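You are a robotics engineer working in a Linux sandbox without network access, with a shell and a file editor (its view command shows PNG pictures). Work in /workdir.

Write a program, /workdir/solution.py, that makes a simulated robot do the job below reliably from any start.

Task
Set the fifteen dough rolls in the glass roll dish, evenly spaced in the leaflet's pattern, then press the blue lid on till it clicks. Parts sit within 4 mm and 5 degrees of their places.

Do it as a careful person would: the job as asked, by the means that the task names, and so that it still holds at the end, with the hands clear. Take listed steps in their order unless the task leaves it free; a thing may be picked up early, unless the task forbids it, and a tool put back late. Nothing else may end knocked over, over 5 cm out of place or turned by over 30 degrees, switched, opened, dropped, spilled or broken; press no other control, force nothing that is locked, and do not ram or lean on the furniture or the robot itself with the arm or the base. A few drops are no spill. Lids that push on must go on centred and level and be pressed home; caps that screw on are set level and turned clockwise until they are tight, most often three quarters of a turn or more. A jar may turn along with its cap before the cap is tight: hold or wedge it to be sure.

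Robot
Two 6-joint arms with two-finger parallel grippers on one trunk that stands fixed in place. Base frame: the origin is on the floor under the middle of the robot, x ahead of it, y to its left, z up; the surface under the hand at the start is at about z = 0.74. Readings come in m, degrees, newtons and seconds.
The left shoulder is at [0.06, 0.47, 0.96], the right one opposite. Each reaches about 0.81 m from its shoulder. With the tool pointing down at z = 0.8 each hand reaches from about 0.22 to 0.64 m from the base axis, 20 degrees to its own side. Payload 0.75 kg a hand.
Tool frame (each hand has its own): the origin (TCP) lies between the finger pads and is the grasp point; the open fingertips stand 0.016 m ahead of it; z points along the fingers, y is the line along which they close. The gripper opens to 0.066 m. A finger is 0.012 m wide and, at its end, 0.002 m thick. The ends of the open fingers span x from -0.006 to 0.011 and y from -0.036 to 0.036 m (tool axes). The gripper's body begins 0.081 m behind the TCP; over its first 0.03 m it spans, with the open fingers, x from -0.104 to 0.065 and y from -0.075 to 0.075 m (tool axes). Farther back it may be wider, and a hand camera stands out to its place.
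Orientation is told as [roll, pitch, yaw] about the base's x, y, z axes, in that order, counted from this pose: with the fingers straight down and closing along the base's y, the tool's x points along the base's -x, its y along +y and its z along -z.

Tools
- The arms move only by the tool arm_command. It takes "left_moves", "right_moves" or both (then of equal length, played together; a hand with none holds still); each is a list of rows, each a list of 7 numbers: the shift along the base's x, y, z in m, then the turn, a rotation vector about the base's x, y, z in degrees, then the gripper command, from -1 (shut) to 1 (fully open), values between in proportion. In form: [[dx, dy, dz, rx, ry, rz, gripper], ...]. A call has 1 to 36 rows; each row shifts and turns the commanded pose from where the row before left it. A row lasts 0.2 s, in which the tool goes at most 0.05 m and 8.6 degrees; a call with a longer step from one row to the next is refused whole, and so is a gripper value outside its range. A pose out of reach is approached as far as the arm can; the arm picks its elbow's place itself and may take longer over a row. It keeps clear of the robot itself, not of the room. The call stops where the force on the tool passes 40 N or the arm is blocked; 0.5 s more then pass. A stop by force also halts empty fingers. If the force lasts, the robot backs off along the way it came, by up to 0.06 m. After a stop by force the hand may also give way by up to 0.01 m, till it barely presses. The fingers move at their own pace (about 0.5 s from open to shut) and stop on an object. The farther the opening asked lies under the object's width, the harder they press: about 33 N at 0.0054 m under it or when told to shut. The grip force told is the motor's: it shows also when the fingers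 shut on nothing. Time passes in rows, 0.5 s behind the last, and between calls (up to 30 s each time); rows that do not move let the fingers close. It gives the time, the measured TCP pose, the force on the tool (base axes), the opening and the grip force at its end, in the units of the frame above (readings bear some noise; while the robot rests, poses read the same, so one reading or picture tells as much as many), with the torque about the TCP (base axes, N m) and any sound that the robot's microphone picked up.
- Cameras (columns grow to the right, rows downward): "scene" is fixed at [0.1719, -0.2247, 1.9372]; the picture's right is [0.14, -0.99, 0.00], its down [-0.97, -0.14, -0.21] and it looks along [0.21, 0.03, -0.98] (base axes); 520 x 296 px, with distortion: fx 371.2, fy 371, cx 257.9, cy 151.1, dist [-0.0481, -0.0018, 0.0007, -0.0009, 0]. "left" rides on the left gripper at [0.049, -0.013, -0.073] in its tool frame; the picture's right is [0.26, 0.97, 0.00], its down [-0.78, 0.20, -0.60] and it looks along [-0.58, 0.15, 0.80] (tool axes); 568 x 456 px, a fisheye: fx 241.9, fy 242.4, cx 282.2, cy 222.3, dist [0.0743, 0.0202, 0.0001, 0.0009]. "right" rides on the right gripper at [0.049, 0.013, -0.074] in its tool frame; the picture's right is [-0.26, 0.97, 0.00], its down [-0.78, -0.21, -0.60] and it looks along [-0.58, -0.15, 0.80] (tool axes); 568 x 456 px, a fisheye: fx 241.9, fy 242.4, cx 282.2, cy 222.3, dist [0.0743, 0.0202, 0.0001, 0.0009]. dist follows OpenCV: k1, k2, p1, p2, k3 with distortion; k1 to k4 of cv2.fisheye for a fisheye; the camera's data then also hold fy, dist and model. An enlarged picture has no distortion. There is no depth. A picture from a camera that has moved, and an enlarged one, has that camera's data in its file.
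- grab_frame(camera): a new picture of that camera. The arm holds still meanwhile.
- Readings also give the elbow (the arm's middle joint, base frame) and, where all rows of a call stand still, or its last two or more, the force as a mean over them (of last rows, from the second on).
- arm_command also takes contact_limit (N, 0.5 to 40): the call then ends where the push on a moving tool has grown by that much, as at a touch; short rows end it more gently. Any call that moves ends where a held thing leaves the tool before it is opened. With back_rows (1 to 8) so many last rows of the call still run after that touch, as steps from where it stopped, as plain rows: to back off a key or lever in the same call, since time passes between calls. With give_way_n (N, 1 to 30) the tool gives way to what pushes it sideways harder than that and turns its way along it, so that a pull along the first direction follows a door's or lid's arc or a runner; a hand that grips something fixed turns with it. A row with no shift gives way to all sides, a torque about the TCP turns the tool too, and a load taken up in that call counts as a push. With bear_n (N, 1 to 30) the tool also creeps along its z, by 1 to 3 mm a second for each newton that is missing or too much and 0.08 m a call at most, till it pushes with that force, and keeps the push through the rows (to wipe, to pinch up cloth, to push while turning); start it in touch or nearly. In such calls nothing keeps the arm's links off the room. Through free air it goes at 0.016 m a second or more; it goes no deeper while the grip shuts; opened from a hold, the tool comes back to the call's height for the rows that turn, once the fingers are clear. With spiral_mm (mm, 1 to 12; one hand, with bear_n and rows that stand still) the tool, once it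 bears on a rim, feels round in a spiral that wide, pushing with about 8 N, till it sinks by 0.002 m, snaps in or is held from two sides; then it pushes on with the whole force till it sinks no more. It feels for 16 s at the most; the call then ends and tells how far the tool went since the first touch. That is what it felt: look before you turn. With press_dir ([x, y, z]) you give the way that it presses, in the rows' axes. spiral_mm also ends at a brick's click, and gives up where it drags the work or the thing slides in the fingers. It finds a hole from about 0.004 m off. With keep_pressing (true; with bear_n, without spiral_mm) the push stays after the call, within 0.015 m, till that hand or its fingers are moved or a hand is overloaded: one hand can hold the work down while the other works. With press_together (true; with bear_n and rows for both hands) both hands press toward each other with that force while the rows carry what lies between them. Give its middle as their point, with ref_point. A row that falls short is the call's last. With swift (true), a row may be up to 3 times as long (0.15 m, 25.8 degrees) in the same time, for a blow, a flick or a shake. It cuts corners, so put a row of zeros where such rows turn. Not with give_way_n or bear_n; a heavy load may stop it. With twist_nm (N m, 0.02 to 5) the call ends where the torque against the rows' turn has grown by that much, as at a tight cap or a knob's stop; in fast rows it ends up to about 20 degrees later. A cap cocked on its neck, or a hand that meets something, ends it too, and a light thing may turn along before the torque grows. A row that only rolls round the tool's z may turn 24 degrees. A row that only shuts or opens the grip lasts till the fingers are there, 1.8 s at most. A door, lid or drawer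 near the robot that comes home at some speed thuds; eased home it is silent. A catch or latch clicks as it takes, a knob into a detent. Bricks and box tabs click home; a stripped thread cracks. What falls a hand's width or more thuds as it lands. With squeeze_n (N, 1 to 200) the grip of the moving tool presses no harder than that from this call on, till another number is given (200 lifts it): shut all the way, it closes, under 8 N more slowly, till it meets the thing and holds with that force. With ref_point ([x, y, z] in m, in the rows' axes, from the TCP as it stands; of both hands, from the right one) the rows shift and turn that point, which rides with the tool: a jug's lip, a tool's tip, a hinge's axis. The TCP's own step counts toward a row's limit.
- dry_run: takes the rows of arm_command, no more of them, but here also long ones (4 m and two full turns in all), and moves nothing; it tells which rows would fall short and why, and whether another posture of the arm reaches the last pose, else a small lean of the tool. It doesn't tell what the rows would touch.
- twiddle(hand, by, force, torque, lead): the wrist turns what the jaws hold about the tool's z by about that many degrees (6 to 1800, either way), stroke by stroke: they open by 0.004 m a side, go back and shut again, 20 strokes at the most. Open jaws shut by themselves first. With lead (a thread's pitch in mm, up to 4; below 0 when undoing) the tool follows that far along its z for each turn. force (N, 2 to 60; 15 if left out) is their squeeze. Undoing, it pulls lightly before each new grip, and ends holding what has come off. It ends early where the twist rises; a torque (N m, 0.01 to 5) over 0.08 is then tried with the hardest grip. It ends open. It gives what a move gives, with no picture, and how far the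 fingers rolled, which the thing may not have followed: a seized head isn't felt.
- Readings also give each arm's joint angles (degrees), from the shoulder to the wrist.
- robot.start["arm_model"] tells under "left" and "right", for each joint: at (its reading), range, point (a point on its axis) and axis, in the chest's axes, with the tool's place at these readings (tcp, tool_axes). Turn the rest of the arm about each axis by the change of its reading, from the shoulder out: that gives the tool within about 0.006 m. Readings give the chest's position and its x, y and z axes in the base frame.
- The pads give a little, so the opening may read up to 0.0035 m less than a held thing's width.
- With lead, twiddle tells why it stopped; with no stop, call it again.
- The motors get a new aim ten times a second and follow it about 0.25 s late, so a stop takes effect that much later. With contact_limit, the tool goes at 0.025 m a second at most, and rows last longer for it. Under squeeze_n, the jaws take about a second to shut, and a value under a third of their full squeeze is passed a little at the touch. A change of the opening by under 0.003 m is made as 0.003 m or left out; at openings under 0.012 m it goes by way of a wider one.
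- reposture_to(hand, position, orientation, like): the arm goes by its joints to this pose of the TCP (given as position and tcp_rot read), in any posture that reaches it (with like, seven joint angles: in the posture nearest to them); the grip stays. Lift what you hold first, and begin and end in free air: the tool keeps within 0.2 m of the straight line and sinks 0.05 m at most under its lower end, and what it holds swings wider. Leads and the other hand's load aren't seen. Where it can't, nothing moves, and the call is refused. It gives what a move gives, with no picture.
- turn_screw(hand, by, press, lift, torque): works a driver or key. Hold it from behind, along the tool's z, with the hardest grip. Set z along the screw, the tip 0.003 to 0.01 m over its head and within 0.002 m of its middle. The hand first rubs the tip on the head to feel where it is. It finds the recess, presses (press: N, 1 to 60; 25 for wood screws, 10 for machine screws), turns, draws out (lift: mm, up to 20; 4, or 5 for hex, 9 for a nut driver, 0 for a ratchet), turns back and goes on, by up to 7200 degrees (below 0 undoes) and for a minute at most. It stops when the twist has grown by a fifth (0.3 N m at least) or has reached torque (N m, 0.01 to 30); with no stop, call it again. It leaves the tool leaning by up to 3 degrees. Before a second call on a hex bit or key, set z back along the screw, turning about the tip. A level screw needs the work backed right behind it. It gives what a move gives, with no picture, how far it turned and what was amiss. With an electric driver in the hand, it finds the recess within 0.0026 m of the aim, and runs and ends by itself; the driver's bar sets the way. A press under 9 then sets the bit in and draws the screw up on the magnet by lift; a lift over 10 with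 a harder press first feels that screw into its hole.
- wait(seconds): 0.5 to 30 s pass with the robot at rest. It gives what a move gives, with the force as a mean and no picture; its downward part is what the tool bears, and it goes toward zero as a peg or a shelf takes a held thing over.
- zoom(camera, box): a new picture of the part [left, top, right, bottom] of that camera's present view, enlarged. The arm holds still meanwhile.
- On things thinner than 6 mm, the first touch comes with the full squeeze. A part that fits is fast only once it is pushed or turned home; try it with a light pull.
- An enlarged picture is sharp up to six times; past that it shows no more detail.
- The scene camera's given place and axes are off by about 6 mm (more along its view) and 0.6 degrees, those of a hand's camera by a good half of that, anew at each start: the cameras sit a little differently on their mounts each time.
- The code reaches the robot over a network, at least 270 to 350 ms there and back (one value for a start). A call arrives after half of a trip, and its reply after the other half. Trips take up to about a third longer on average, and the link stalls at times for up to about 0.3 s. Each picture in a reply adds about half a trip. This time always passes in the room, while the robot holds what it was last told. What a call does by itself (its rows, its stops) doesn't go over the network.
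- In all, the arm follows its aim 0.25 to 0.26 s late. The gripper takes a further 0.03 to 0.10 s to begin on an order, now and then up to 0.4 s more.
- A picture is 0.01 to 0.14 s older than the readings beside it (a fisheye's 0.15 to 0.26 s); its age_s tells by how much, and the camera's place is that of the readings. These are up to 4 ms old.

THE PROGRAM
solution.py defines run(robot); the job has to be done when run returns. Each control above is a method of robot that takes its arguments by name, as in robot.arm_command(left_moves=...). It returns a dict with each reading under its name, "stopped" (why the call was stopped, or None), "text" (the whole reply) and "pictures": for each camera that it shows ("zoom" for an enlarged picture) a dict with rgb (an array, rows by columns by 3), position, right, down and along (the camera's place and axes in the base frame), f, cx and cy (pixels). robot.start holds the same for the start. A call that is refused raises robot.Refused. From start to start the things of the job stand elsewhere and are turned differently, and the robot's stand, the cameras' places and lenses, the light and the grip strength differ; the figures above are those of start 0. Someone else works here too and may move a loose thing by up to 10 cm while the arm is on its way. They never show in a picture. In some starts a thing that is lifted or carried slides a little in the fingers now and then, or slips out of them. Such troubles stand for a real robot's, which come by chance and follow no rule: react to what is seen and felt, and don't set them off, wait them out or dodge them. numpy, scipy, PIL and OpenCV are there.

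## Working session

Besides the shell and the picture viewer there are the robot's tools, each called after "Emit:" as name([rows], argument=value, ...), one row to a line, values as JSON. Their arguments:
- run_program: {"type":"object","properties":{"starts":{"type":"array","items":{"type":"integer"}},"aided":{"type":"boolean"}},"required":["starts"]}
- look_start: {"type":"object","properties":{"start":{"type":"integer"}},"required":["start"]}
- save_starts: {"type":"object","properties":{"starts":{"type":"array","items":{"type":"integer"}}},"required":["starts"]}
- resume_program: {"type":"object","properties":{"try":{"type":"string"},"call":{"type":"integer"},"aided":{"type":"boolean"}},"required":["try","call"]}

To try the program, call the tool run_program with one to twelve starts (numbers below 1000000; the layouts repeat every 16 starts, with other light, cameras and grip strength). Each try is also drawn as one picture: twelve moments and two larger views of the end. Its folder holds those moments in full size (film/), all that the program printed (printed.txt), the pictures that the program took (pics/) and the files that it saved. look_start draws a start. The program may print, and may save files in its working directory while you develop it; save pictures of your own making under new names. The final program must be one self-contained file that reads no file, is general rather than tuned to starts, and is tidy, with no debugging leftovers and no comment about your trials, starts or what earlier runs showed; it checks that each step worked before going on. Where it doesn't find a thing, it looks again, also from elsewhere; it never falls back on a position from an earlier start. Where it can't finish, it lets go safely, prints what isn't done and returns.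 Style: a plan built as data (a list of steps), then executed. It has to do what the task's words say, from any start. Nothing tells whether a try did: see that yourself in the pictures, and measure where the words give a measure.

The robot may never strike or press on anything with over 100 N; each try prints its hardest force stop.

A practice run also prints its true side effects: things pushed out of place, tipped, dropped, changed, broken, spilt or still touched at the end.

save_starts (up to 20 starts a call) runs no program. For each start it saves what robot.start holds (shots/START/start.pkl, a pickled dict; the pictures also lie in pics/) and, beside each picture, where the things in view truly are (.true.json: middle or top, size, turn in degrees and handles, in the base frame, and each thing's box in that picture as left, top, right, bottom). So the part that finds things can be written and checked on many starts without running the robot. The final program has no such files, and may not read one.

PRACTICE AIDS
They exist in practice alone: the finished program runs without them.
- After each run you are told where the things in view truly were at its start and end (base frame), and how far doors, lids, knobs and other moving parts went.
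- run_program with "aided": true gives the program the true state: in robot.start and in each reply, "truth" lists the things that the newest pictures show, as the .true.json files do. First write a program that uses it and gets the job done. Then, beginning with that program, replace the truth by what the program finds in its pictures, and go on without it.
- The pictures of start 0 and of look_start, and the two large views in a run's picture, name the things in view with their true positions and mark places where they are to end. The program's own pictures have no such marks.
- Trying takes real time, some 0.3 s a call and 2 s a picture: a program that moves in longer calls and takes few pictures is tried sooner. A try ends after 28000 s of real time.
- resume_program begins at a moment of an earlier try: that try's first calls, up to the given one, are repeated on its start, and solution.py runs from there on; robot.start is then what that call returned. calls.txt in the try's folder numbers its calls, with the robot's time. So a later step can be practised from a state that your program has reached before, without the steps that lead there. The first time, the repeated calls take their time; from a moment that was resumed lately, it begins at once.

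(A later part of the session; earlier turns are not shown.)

View /workdir/view/a.png

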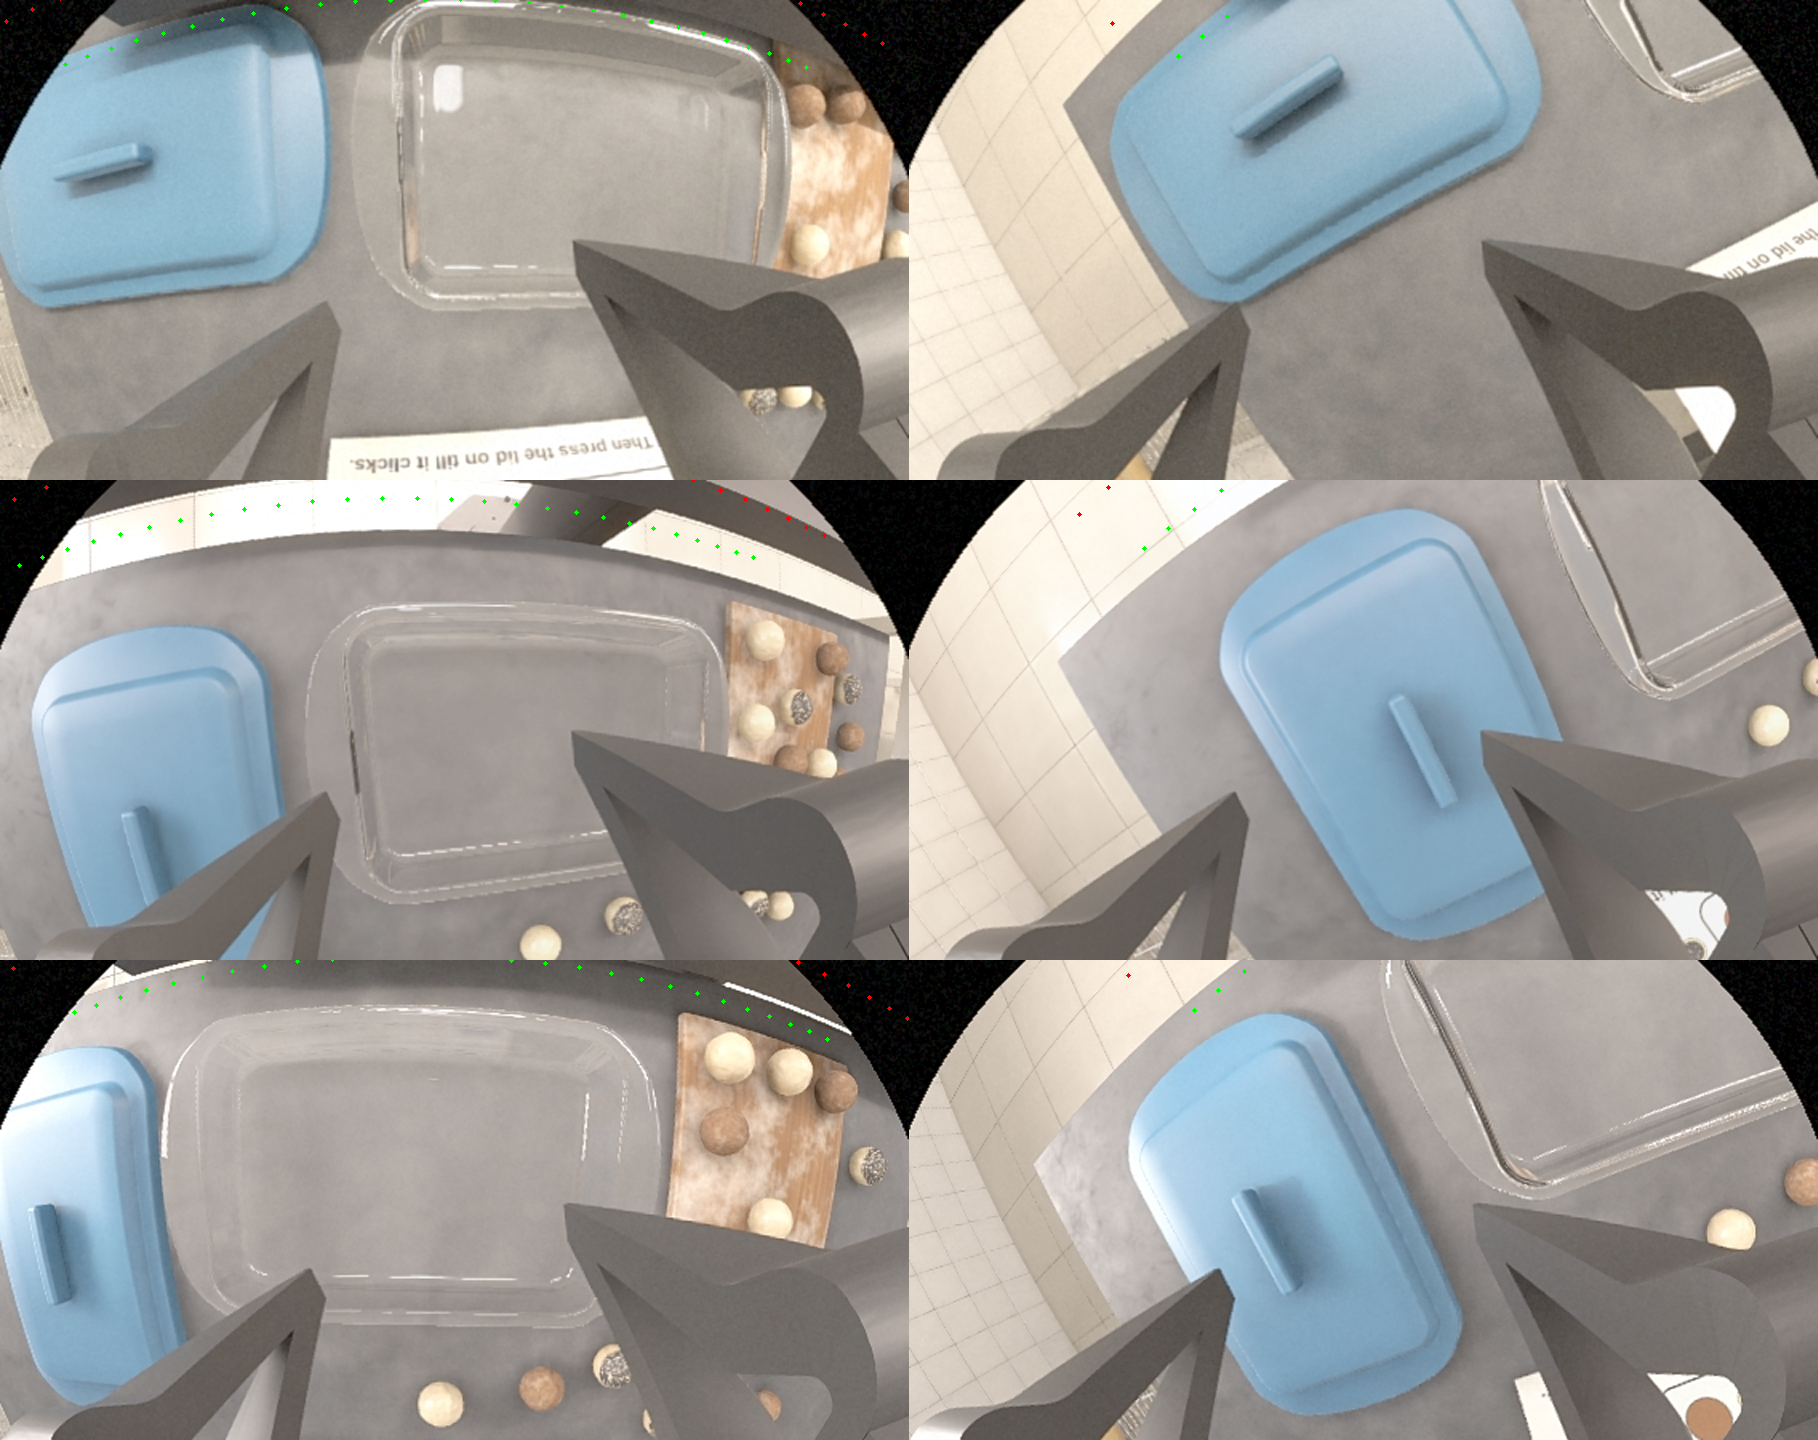

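```bash
cd /workdir && ls -la . src dev && cat src/p1_arm.py
```

```text
.:
total 56
drwxr-xr-x  9 agent agent  4096 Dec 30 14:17 .
drwxr-xr-x 22 root  root   4096 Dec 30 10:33 ..
drwxr-xr-x  2 agent agent  4096 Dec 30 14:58 dev
drwxr-xr-x  2 agent agent  4096 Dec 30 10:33 pics
drwxr-xr-x 21 agent agent  4096 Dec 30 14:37 runs
drwxr-xr-x 18 agent agent  4096 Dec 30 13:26 shots
-rw-r--r--  1 agent agent 18491 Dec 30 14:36 solution.py
drwxr-xr-x  2 agent agent  4096 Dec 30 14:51 src
drwxr-xr-x  3 agent agent  4096 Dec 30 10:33 start0
drwxr-xr-x  2 agent agent  4096 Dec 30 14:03 view

dev:
total 232
drwxr-xr-x 2 agent agent  4096 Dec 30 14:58 .
drwxr-xr-x 9 agent agent  4096 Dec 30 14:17 ..
-rw-r--r-- 1 agent agent 25852 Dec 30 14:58 _all.py
-rw-r--r-- 1 agent agent  1658 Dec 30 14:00 base.py
-rw-r--r-- 1 agent agent   449 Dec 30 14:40 calall.py
-rw-r--r-- 1 agent agent  2272 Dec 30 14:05 cam.py
-rw-r--r-- 1 agent agent   790 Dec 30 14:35 cover.py
-rw-r--r-- 1 agent agent  2905 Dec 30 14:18 e1.py
-rw-r--r-- 1 agent agent  2543 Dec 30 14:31 e2.py
-rw-r--r-- 1 agent agent  1207 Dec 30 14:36 e3.py
-rw-r--r-- 1 agent agent  2073 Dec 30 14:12 fit.py
-rw-r--r-- 1 agent agent  1092 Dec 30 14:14 fric.py
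-rw-r--r-- 1 agent agent   966 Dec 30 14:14 kin.py
-rw-r--r-- 1 agent agent  1929 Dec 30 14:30 lagfit.py
-rw-r--r-- 1 agent agent   696 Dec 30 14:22 lags.py
-rw-r--r-- 1 agent agent 41679 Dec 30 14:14 layouts.pkl
-rw-r--r-- 1 agent agent  1617 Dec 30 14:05 leaf.py
-rw-r--r-- 1 agent agent  2011 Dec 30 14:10 leaf2.py
-rw-r--r-- 1 agent agent  3718 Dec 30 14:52 lib.py
-rw-r--r-- 1 agent agent   697 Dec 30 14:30 lid1.py
-rw-r--r-- 1 agent agent   562 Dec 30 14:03 mont.py
-rw-r--r-- 1 agent agent  1600 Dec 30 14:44 plane.py
-rw-r--r-- 1 agent agent  3358 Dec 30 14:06 pre.py
-rw-r--r-- 1 agent agent  1608 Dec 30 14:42 prof.py
-rw-r--r-- 1 agent agent  1385 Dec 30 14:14 reach.py
-rw-r--r-- 1 agent agent  4302 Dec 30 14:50 rims.pkl
-rw-r--r-- 1 agent agent  1875 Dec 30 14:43 ring0.py
-rw-r--r-- 1 agent agent  5638 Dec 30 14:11 sfm.py
-rw-r--r-- 1 agent agent   990 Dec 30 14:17 t1.py
-rw-r--r-- 1 agent agent   839 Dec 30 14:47 t2.py
-rw-r--r-- 1 agent agent  2972 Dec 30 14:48 t3.py
-rw-r--r-- 1 agent agent  2032 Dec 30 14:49 t4.py
-rw-r--r-- 1 agent agent   867 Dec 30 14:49 t5.py
-rw-r--r-- 1 agent agent  2401 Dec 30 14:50 t6.py
-rw-r--r-- 1 agent agent  1068 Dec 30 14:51 t7.py
-rw-r--r-- 1 agent agent  1446 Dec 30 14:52 t8.py
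-rw-r--r-- 1 agent agent   527 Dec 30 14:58 t9.py
-rw-r--r-- 1 agent agent  1448 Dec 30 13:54 tile.py
-rw-r--r-- 1 agent agent   920 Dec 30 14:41 tilts.py
-rw-r--r-- 1 agent agent  1145 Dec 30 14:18 wrap.py

src:
total 44
drwxr-xr-x 2 agent agent 4096 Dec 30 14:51 .
drwxr-xr-x 9 agent agent 4096 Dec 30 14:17 ..
-rw-r--r-- 1 agent agent 5967 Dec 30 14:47 p1_arm.py
-rw-r--r-- 1 agent agent 8451 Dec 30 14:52 p2_view.py
-rw-r--r-- 1 agent agent 6195 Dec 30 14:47 p3_find.py
-rw-r--r-- 1 agent agent 5239 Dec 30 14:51 p4_rims.py
"""Set fifteen dough rolls in the glass dish in the leaflet's pattern and press the lid on.

Lengths are in metres and angles in radians. Points are in the base frame, levelled on the
table. A pose is the vector [x, y, z, lean about x, lean about y, spin].
"""
import itertools
from dataclasses import dataclass, field

import cv2
import numpy as np
from scipy import ndimage
from scipy.optimize import linear_sum_assignment
from scipy.spatial.transform import Rotation

DOWN = np.diag([-1.0, 1.0, -1.0])
UP = np.array([0.0, 0.0, 1.0])
OPEN = 0.066
FINGERTIP = 0.016

TABLE = 0.74
BOARD = TABLE + 0.012
DISH_FLOOR = TABLE + 0.005
DISH_RIM = TABLE + 0.055
RADIUS = 0.022  # a roll is a ball of this radius, cut flat at FOOT below its centre
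FOOT = 0.014


class Trouble(Exception):
    """A step could not be done."""


# ---------------------------------------------------------------- geometry

def turn(vector):
    return cv2.Rodrigues(np.asarray(vector, float))[0]


def turn_vector(matrix):
    return Rotation.from_matrix(matrix).as_rotvec()


def unit(vectors):
    return vectors / (np.linalg.norm(vectors, axis=-1, keepdims=True) + 1e-12)


def distance(one, other):
    return np.linalg.norm(np.subtract(one, other), axis=-1)


def lattice(*spans):
    return np.stack(np.meshgrid(*spans, indexing="ij"), -1)


def attitude(pose):
    """The tool's axes, as columns, at a pose."""
    return turn([pose[3], pose[4], 0.0]) @ turn(UP * pose[5]) @ DOWN


def in_degrees(x, y, z, lean_x=0.0, lean_y=0.0, spin=0.0):
    return np.r_[x, y, z, np.radians([lean_x, lean_y, spin])]


def shifted(pose, shift):
    return np.r_[pose[:3] + shift, pose[3:]]


# -------------------------------------------------------------------- arms

class Arm:
    """One arm: its kinematics, the errors of its readings and the friction in its joints."""

    JOINTS = [0, 1, 3, 4, 5, 6]
    STICKING = np.radians([0.25, 1.35, 0.85, 0.35, 0.45, 0.35])
    SPARE = np.radians([8, 5, 18, 8, 5, 8])
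    TRIM_JOINTS = [0, 1, 4]
    SAG = 0.007

    def __init__(self, robot, hand):
        self.robot, self.hand = robot, hand
        model = robot.start["arm_model"][hand]
        chest = np.array(robot.start["chest axes"]).T
        origin = np.array(robot.start["chest position"])
        self.home = np.radians(model["at"])[self.JOINTS]
        self.limits = np.radians(model["range"])[self.JOINTS]
        self.origins = np.array(model["point"])[self.JOINTS] @ chest.T + origin
        self.axes = unit(np.array(model["axis"])[self.JOINTS] @ chest.T)
        self.home_point = chest @ model["tcp"] + origin
        self.home_axes = Rotation.from_matrix(chest @ np.array(model["tool_axes"]).T).as_matrix()
        self.shoulder = self.origins[1]
        self.side = np.sign(self.shoulder[1])
        self.offsets, self.mount = np.zeros(6), np.zeros(6)
        self.stand = np.eye(3), np.zeros(3)
        self.opening = OPEN
        self.read(robot.start)
        self.order = self.solve(DOWN, self.tool()[1] + UP * self.SAG, self.joints)
        self.lag_up, self.lag_down = (self.order - self.joints + sign * self.STICKING / 2 for sign in (1, -1))
        self.pose = np.r_[self.tool()[1], 0.0, 0.0, 0.0]

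    def chain(self, joints, stand=(np.eye(3), np.zeros(3))):
        """The tool's axes and place, and each joint's place and axis."""
        (rotation, shift), origins, axes = stand, [], []
        for origin, axis, angle in zip(self.origins, self.axes, joints - self.home):
            origins.append(rotation @ origin + shift)
            axes.append(rotation @ axis)
            step = turn(axes[-1] * angle)
            rotation, shift = step @ rotation, step @ (shift - origins[-1]) + origins[-1]
        return rotation @ self.home_axes, rotation @ self.home_point + shift, np.array(origins), np.array(axes)

    def solve(self, axes, point, joints):
        """The joint angles near `joints` at which the readings would show the tool so, or None."""
        for _ in range(25):
            now_axes, now_point, origins, joint_axes = self.chain(joints)
            error = np.r_[point - now_point, turn_vector(axes @ now_axes.T)]
            if np.abs(error).max() < 1e-5:
                return joints
            jacobian = np.r_[np.cross(joint_axes, now_point - origins).T, joint_axes.T]
            step = np.linalg.lstsq(jacobian, error, rcond=None)[0]
            joints = joints + step / max(1.0, np.abs(step).max() / 0.4)
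        return None

    def joints_at(self, pose, near=None):
        """The joint readings at which the tool truly has this pose, or None."""
        if near is None:
            way = pose[:2] - self.shoulder[:2]
            heading = -self.side * np.arctan2(way[1], way[0])
            near = np.array([heading, 0.3, 1.5, 0.0, 1.3, heading + self.side * pose[5]])
        rotation, shift = self.stand
        joints = self.solve(rotation.T @ attitude(pose), (pose[:3] - shift) @ rotation, near + self.offsets)
        return None if joints is None else joints - self.offsets

    def reaches(self, pose):
        joints = self.joints_at(pose)
        return joints is not None and joints[4] > 0.25 and bool(
            np.all((joints > self.limits[:, 0] + self.SPARE) & (joints < self.limits[:, 1] - self.SPARE)))

    def read(self, reply):
        rough = np.radians(reply[self.hand + "_joint angles"])[self.JOINTS]
        axes = Rotation.from_euler("xyz", reply[self.hand + "_tcp_rot"], degrees=True).as_matrix() @ DOWN
        fine = self.solve(axes, np.array(reply[self.hand + "_position"]), rough)
        self.joints = rough if fine is None else fine
        self.width = reply[self.hand + "_width"]
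        self.force = np.array(reply[self.hand + "_force"])

    def tool(self):
        """Where the tool truly is: its axes and its place."""
        return self.chain(self.joints + self.offsets, self.stand)[:2]

    def look(self):
        return View(self.robot.grab_frame(camera=self.hand)["pictures"][self.hand], self)
```

```bash
cd /workdir && cat src/p2_view.py src/p3_find.py src/p4_rims.py
```

```text
# ---------------------------------------------------------------- pictures

def finger_slices(width, margin=0.0):
    """Outlines across both fingers, from tip to root, in the tool frame: [finger, slice, point, xyz]."""
    back = np.r_[np.linspace(0.0, 0.066, 12), 0.08, 0.097][:, None]
    half = np.minimum(0.0065 + 0.33 * back, 0.029) + margin
    inner, outer = 0.07 * back - margin, np.minimum(0.0025 + 0.37 * back, 0.022) + margin
    across = np.tile(np.linspace(-1, 1, 5), 2)
    outside = np.repeat([False, True], 5)
    depth = FINGERTIP - back + margin * (back == 0) + 0 * across
    finger = np.stack([0.001 + half * across, width / 2 + np.where(outside, outer, inner), depth], -1)
    return np.array([finger, finger * [1, -1, 1]])


class View:
    """A picture from a hand's fisheye camera, with the camera's true place."""

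    def __init__(self, picture, arm):
        self.rgb, self.arm, self.joints, self.width = picture["rgb"], arm, arm.joints, arm.width
        self.tone = cv2.GaussianBlur(np.log(self.rgb.astype(np.float32) + 20), (0, 0), 0.8)
        self.focal = np.array([picture["f"], picture.get("fy", picture["f"])])
        self.middle = np.array([picture["cx"], picture["cy"]])
        self.bend = np.r_[picture["dist"][3::-1], 1.0]
        axes, point = arm.chain(arm.joints)[:2]
        told = Rotation.from_matrix(np.array([picture[name] for name in ("right", "down", "along")]).T)
        self.on_tool = axes.T @ told.as_matrix(), axes.T @ (picture["position"] - point)
        self.settle()

    def placed(self, offsets, mount):
        axes, point = self.arm.chain(self.joints + offsets, self.arm.stand)[:2]
        return axes @ turn(mount[:3]) @ self.on_tool[0], point + axes @ (self.on_tool[1] + mount[3:])

    def settle(self, margin=0.002):
        """Take over the arm's calibration, and mark the pixels that show neither gripper nor lens rim."""
        self.axes, self.position = self.placed(self.arm.offsets, self.arm.mount)
        self.tool_axes, self.tool_point = self.arm.chain(self.joints + self.arm.offsets, self.arm.stand)[:2]
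        height, width = self.rgb.shape[:2]
        rays = self.rays(np.stack(np.meshgrid(np.arange(0, width, 4) + 1.5, np.arange(0, height, 4) + 1.5), -1))
        clear = (rays @ self.axes[:, 2] > 0.47) & (rays @ self.tool_axes[:, 2] > 0.2)
        self.clear = cv2.resize(clear.astype(np.uint8), (width, height), interpolation=cv2.INTER_NEAREST)
        self.clear[[0, 1, -2, -1]] = self.clear[:, [0, 1, -2, -1]] = 0
        for finger in self.project(finger_slices(self.width, margin) @ self.tool_axes.T + self.tool_point):
            for pair in zip(finger, finger[1:]):
                cv2.fillConvexPoly(self.clear, cv2.convexHull(np.vstack(pair).round().astype(np.int32)), 0)

    def project(self, points):
        local = (points - self.position) @ self.axes
        off_axis = np.hypot(local[..., 0], local[..., 1]) + 1e-12
        angle = np.arctan2(off_axis, local[..., 2])
        scale = angle * np.polyval(self.bend, angle ** 2) / off_axis
        return local[..., :2] * scale[..., None] * self.focal + self.middle

    def rays(self, pixels):
        flat = (pixels - self.middle) / self.focal
        angles = np.linspace(0.0, 1.6, 400)
        angle = np.interp(np.linalg.norm(flat, axis=-1), angles * np.polyval(self.bend, angles ** 2), angles)
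        return np.concatenate([unit(flat) * np.sin(angle)[..., None], np.cos(angle)[..., None]], -1) @ self.axes.T

    def sample(self, image, points):
        """The image's values where the points show, and whether they do show."""
        pixels = self.project(points).astype(np.float32).reshape(-1, points.shape[-2], 2)
        values = cv2.remap(image, pixels, None, cv2.INTER_LINEAR)
        seen = cv2.remap(self.clear, pixels, None, cv2.INTER_NEAREST) > 0
        return values.reshape(points.shape[:-1] + image.shape[2:]), seen.reshape(points.shape[:-1])

    def slopes(self, image, points, normals, steps):
        """How the image changes per pixel along each normal, and where that can be seen."""
        values, seen = self.sample(image, points[:, None] + normals[:, None] * steps[:, None])
        pixels_per_step = (steps[1] - steps[0]) * self.focal[0] / distance(points, self.position)
        slopes = np.gradient(values, axis=1).T / pixels_per_step
        return (slopes * seen.T).T, seen


# ------------------------------------------------------------- calibration

def match_features(views):
    """Features that two views share: the views' numbers, and the rays in each camera's own axes."""
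    sift, features, matches = cv2.SIFT_create(nfeatures=800, contrastThreshold=0.012), {}, []
    for number, view in enumerate(views):
        view.settle(margin=0.006)
        spots, looks = sift.detectAndCompute(cv2.cvtColor(view.rgb, cv2.COLOR_RGB2GRAY), view.clear)
        if len(spots) >= 10:
            pixels = np.array([spot.pt for spot in spots]) - 0.25
            features[number] = view.rays(pixels) @ view.axes, unit(np.sqrt(looks)).astype(np.float32)
    for (first, one), (second, other) in itertools.combinations(features.items(), 2):
        gaps = 1 - one[1] @ other[1].T
        best, (nearest, runner_up) = gaps.argmin(1), np.partition(gaps, 1, axis=1)[:, :2].T
        good = (nearest < 0.55 * runner_up) & (gaps.argmin(0)[best] == np.arange(len(best)))
        matches.append(np.c_[np.tile([first, second], (good.sum(), 1)), one[0][good], other[0][best[good]]])
    matches = np.vstack(matches)
    return matches[:, :2].astype(int), matches[:, 2:].reshape(-1, 2, 3)


def levelling(points):
    """The turn and shift that lay the plane of most points, the floury board's top, level at its height."""
    points = points[np.abs(points[:, 2] - BOARD) < 0.02]
    if len(points) < 100:
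        raise Trouble("too little of the board was seen to level the arms on it")
    middle = np.median(points, axis=0)
    terms, heights = np.c_[points[:, :2] - middle[:2], np.ones(len(points))], points[:, 2] - middle[2]
    plane = np.zeros(3)
    for scale in np.geomspace(0.005, 0.0015, 15):
        weights = np.exp(-((heights - terms @ plane) / scale) ** 2 / 2)
        plane = np.linalg.solve(terms.T * weights @ terms, terms.T @ (weights * heights))
    rotation = turn([-plane[1], plane[0], 0.0])
    return rotation, np.r_[middle[:2], BOARD] - rotation @ (middle + UP * plane[2])


def calibrate(arms, views):
    """Find the joints' zero errors and the cameras' mounts that make matched rays meet.

    Returns the points in which the rays meet.
    """
    for arm in arms:
        arm.stand = np.eye(3), np.zeros(3)
    pairs, rays = match_features(views)
    spread = np.tile(np.r_[np.radians([2, 1, 1, 4, 3, 0.7]), [0.008] * 3, [0.004] * 3], len(arms))

    def lines(values):
        errors = dict(zip(arms, (values * spread).reshape(-1, 2, 6)))
        axes, places = map(np.array, zip(*(view.placed(*errors[view.arm]) for view in views)))
        return np.einsum("mkij,mkj->mki", axes[pairs], rays), places[pairs]

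    def misses(values):
        ways, places = lines(values)
        normals = np.cross(ways, unit(places[:, 1] - places[:, 0])[:, None])
        miss = (normals[:, 0] * ways[:, 1]).sum(1) / np.sqrt((normals ** 2).sum((1, 2)) + 1e-4)
        return miss * views[0].focal[0]

    values, prior = np.zeros(len(spread)), np.eye(len(spread))
    for scale in (12, 8, 5, 3, 2, 1.2, 0.8, 0.5, 0.4, 0.4, 0.4, 0.4):
        miss = misses(values)
        slopes = np.array([misses(values + 1e-3 * step) - miss for step in prior]).T / 1e-3
        weights = 1 / (1 + (miss / (2 * scale)) ** 2) ** 2 / scale ** 2 / 20
        values -= np.linalg.solve(slopes.T * weights @ slopes + prior, slopes.T @ (weights * miss) + values)
    good = np.abs(misses(values)) < 0.6
    if good.mean() < 0.4:
        raise Trouble("the hands' pictures do not agree with each other")
    ways, places = lines(values)
    normal = np.cross(ways[:, 0], ways[:, 1])
    size = np.linalg.norm(normal, axis=1) + 1e-9
    reach = (np.cross(places[:, 1] - places[:, 0], ways[:, 1]) * normal).sum(1) / size ** 2
    points = (places[:, 0] + ways[:, 0] * reach[:, None])[good & (reach > 0.1) & (size > 0.15)]
    stand = levelling(points)
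    for arm, (offsets, mount) in zip(arms, (values * spread).reshape(-1, 2, 6)):
        arm.offsets, arm.mount, arm.stand = offsets, mount, stand
    for view in views:
        view.settle()
    return points @ stand[0].T + stand[1]


# ---------------------------------------------------------- outline fitting

class Edges:
    """Edge strengths at even steps across an outline, one row for each of its points."""

    def __init__(self, strengths, steps):
        self.strengths, self.steps = strengths, steps

    def under(self, offsets):
        """The strength at each point when the points lie at these offsets."""
        where = np.clip((offsets - self.steps[0]) / (self.steps[1] - self.steps[0]), 0, len(self.steps) - 1.001)
        rows, index = np.arange(len(self.strengths)), where.astype(int)
        low, high = self.strengths[rows, index], self.strengths[rows, index + 1]
        return low + (high - low) * (where - index)

    def settle(self, slopes, spread, change, base=0.0, scales=(0.002, 0.0015, 0.001, 0.001, 0.0007, 0.0007, 0.0007)):
        """The change near `change` that draws the outline onto its edges; `spread` bounds it softly."""
        for scale in scales:
            gaps = (self.steps - (base + slopes @ change)[:, None]) / scale
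            pull = np.maximum(self.strengths, 0) ** 3 * np.exp(-gaps ** 2 / 2)
            targets = pull @ self.steps / (pull.sum(1) + 1e-9) - base
            weights = pull.max(1) / 0.002 ** 2
            scaled = slopes * spread
            change = spread * np.linalg.solve(scaled.T * weights @ scaled + np.eye(len(spread)),
                                              scaled.T @ (weights * targets))
        return change


# ------------------------------------------------------------------- rolls

def roll_reach(upward):
    """How far a roll extends from its centre in a direction with this part along its axis."""
    flat = -FOOT * upward + np.sqrt((RADIUS ** 2 - FOOT ** 2) * np.maximum(1 - upward ** 2, 0))
    return np.where(upward < -FOOT / RADIUS, flat, RADIUS)


def facing(view, centre, count):
    """Directions all round the line of sight to a point, and that line's own direction."""
    sight = unit(centre - view.position)
    side = unit(np.cross(sight, view.axes[:, 1]))
    angles = np.linspace(0, 2 * np.pi, count, endpoint=False)[:, None]
    return np.cos(angles) * side + np.sin(angles) * np.cross(sight, side), sight


def roll_edges(views, centre, span=0.012):
    """The edges round a roll's silhouettes, with the outward normal and the view's number of each."""
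    steps = RADIUS + np.arange(-span, span + 1e-6, 0.0005)
    normals, strengths, numbers = [np.zeros((0, 3))], [np.zeros((0, len(steps)))], []
    for number, view in enumerate(views):
        tip = RADIUS / distance(centre, view.position)
        if not 0.05 < tip < 0.5:
            continue
        round_it, sight = facing(view, centre, 36)
        outward = round_it * np.sqrt(1 - tip ** 2) - tip * sight
        slopes, seen = view.slopes(view.tone, np.tile(centre, (36, 1)), outward, steps)
        shown = seen[:, np.abs(steps - RADIUS) < 0.003].all(1)
        if shown.sum() >= 10:
            size = np.linalg.norm(2.5 * slopes - 1.5 * slopes.mean(-1, keepdims=True), axis=-1)
            size = ndimage.gaussian_filter1d(size[shown], 1.0, axis=1)
            strengths.append(size / (size.max(1, keepdims=True) + 0.03))
            normals.append(outward[shown])
            numbers += [number] * shown.sum()
    return Edges(np.vstack(strengths), steps), np.vstack(normals), np.array(numbers, int)


def fit_roll(views, centre, search=0.006, rise=0.006, axis=UP):
    """Lay a roll on its silhouettes: its centre, how well they match, and how many full rings were seen."""
    spread = np.array([search, search, rise])
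    for span, count in ((0.007 + 1.5 * search, 4), (0.008, 0)):
        edges, normals, _ = roll_edges(views, centre, span)
        if not len(normals):
            return centre, 0.0, 0.0
        base = roll_reach(normals @ axis)
        changes = lattice(*(np.linspace(-1, 1, 2 * min(count, int(size / 0.0015)) + 1) * size * (size >= 0.0015) * (count > 0)
                            for size in spread)).reshape(-1, 3)
        change = changes[edges.under(base + changes @ normals.T).mean(1).argmax()]
        change = edges.settle(normals, spread * [1, 1, 0.3], change, base)
        centre = centre + change
    offsets = base + normals @ change
    contrast = edges.under(offsets) - (edges.under(offsets - 0.004) + edges.under(offsets + 0.004)) / 2
    return centre, contrast.mean(), len(normals) / 36


def roll_candidates(views, count=70):
    """Places where many edges of the pictures could belong to one roll's silhouette, likeliest first."""
    corner, cell, shape = np.array([0.16, -0.9]), 0.003, (190, 490)
    levels = TABLE + FOOT + np.array([0.0, 0.006, 0.012, 0.019])
    votes = np.zeros((len(levels),) + shape)
    for view in views:
        tone = 2.5 * view.tone - 1.5 * view.tone.mean(-1, keepdims=True)
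        slopes = [cv2.Sobel(tone, cv2.CV_32F, *way, scale=1 / 8) for way in ((1, 0), (0, 1))]
        strongest = np.hypot(*slopes).argmax(-1)[..., None]
        slopes = [np.take_along_axis(slope, strongest, -1)[..., 0] for slope in slopes]
        edges = cv2.Canny(*((1000 * slope).astype(np.int16) for slope in slopes), 15, 30, L2gradient=True)
        rows, columns = np.nonzero(edges * view.clear)
        pixels, along = np.c_[columns, rows], np.c_[-slopes[1][rows, columns], slopes[0][rows, columns]]
        rays = view.rays(pixels)
        normals = unit(np.cross(rays, view.rays(pixels + unit(along))))
        for (number, level), sign in itertools.product(enumerate(levels), (1, -1)):
            starts = view.position + sign * RADIUS * normals
            reach = (level - starts[:, 2]) / np.minimum(rays[:, 2], -1e-3)
            cells = np.round((starts[:, :2] + reach[:, None] * rays[:, :2] - corner) / cell).astype(int)
            good = (reach < 0.45) & (cells >= 0).all(1) & (cells < shape).all(1)
            np.add.at(votes[number], tuple(cells[good].T), reach[good])
    votes = ndimage.gaussian_filter(votes, (0, 1, 1)) - ndimage.gaussian_filter(votes, (0, 4, 4))
    peaks = np.argwhere(votes == ndimage.maximum_filter(votes, (7, 9, 9)))
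    peaks = peaks[np.argsort(-votes[tuple(peaks.T)])[:count]]
    return np.c_[corner + cell * peaks[:, 1:], levels[peaks[:, 0]]]


# ------------------------------------------------------------ dish and lid

@dataclass
class Placement:
    """Where a flat thing is: its axes, with x along its length, and its middle."""

    axes: np.ndarray
    middle: np.ndarray

    @property
    def yaw(self):
        return np.arctan2(self.axes[1, 0], self.axes[0, 0])

    def changed(self, change):
        return Placement(turn(change[3:]) @ self.axes, self.middle + change[:3])

    def local(self, points):
        return (points - self.middle) @ self.axes

    def world(self, points):
        return points @ self.axes.T + self.middle


class Rim:
    """The outer edge of the dish or the lid, which is brighter inside than outside in `shade`.

    A camera outside of it sees the edge's underside at `low`; any other sees its top at `high`.
    """

    QUARTER = np.array([(196.7, 0), (196.2, 15), (195.2, 30), (193, 46), (189.5, 62), (185.4, 76), (179.2, 88.5),
                        (173, 96.2), (160.3, 107.2), (154.3, 112), (145.8, 116.3), (135, 118.7), (120, 119)]) / 1000

    def __init__(self, wider, low, high, shade, faint):
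        half = np.r_[self.QUARTER, self.QUARTER[::-1] * [-1, 1]]
        corners = np.r_[half, half[-2::-1] * [1, -1]]
        lengths = np.r_[0, np.cumsum(distance(corners[1:], corners[:-1]))]
        spots = np.linspace(0, lengths[-1], 160, endpoint=False)
        points = np.c_[np.interp(spots, lengths, corners[:, 0]), np.interp(spots, lengths, corners[:, 1]), 0 * spots]
        self.tangents = unit(np.roll(points, -1, 0) - np.roll(points, 1, 0))
        self.normals = np.cross(self.tangents, UP)
        self.points = points + wider * self.normals
        self.low, self.high, self.shade, self.faint = low, high, np.float32(shade), faint

    def edges(self, views, placement, span):
        """The edges across the outline, and how each point moves across it as the thing shifts and turns."""
        steps = np.arange(-span, span + 1e-6, 0.0005)
        strengths, slopes = [np.zeros((0, len(steps)))], [np.zeros((0, 6))]
        for view in views:
            outside = ((placement.local(view.position) - self.points) * self.normals).sum(1) > 0
            points = placement.world(self.points + np.where(outside, self.low, self.high)[:, None] * UP)
            sight = points - view.position
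            outward = unit(np.cross(sight, self.tangents @ placement.axes.T))
            rise, seen = view.slopes(view.tone @ self.shade, points, outward, steps)
            shown = seen[:, np.abs(steps) < 0.003].all(1) & (distance(sight, 0) < 0.45) & (unit(sight)[:, 2] < -0.3)
            drop = -ndimage.gaussian_filter1d(rise, 1.0, axis=1)
            strengths.append((drop / (np.abs(drop).max(1, keepdims=True) + self.faint))[shown])
            slopes.append(np.c_[outward, np.cross(points - placement.middle, outward)][shown])
        return Edges(np.vstack(strengths), steps), np.vstack(slopes)

    def fit(self, views, placement, search=0.006, rise=0.0005, tilt=0.0005):
        """Lay the outline on its edges: the placement, how well they match, and how many full outlines were seen."""
        spread = np.array([search, search, rise, tilt, tilt, search / 0.2])
        for span, grid in ((0.006 + 2 * search, np.linspace(-1, 1, 9)), (0.006, [0.0])):
            edges, slopes = self.edges(views, placement, span)
            if not len(slopes):
                return placement, 0.0, 0.0
            changes = lattice(grid, grid, [0], [0], [0], grid).reshape(-1, 6) * spread
            change = edges.settle(slopes, spread, changes[edges.under(changes @ slopes.T).mean(1).argmax()])
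            placement = placement.changed(change)
        return placement, edges.under(slopes @ change).mean(), len(slopes) / len(self.points)

    def find(self, views, height):
        """Search the whole table for the thing standing level at this height."""
        cell = 0.003
        ground = lattice(np.arange(0.05, 0.85, cell), np.arange(-1.1, 0.6, cell), [height + self.high])[:, :, 0]
        total, count = 0.0, 0.0
        for view in views:
            shade = view.tone @ self.shade
            detail, seen = view.sample(np.tanh((shade - cv2.GaussianBlur(shade, (0, 0), 4)) / self.faint / 3), ground)
            seen &= distance(ground, view.position) < 0.45
            total, count = total + detail * seen, count + seen
        detail, finds = np.float32(total / (count + 1)), []
        for yaw in np.radians(np.arange(0, 180, 2)):
            axes, stencil = turn(UP * yaw), np.zeros((151, 151), np.float32)
            for sign in (1, -1):
                cells = np.round((self.points - sign * cell * self.normals) @ axes.T / cell).astype(int) + 75
                np.add.at(stencil, (cells[:, 0], cells[:, 1]), sign)
            match = cv2.filter2D(detail, -1, stencil, borderType=cv2.BORDER_CONSTANT)
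            spot = ground.reshape(-1, 3)[match.argmax()]
            finds.append((match.max(), Placement(axes, np.r_[spot[:2], height])))
        return self.fit(views, max(finds, key=lambda find: find[0])[1], rise=0.002, tilt=0.003)


DISH = Rim(wider=0.0, low=-0.0015, high=0.0, shade=[0.3, 0.4, 0.3], faint=0.012)
LID = Rim(wider=0.006, low=0.002, high=0.010, shade=[-1.0, 0.0, 1.0], faint=0.03)
```

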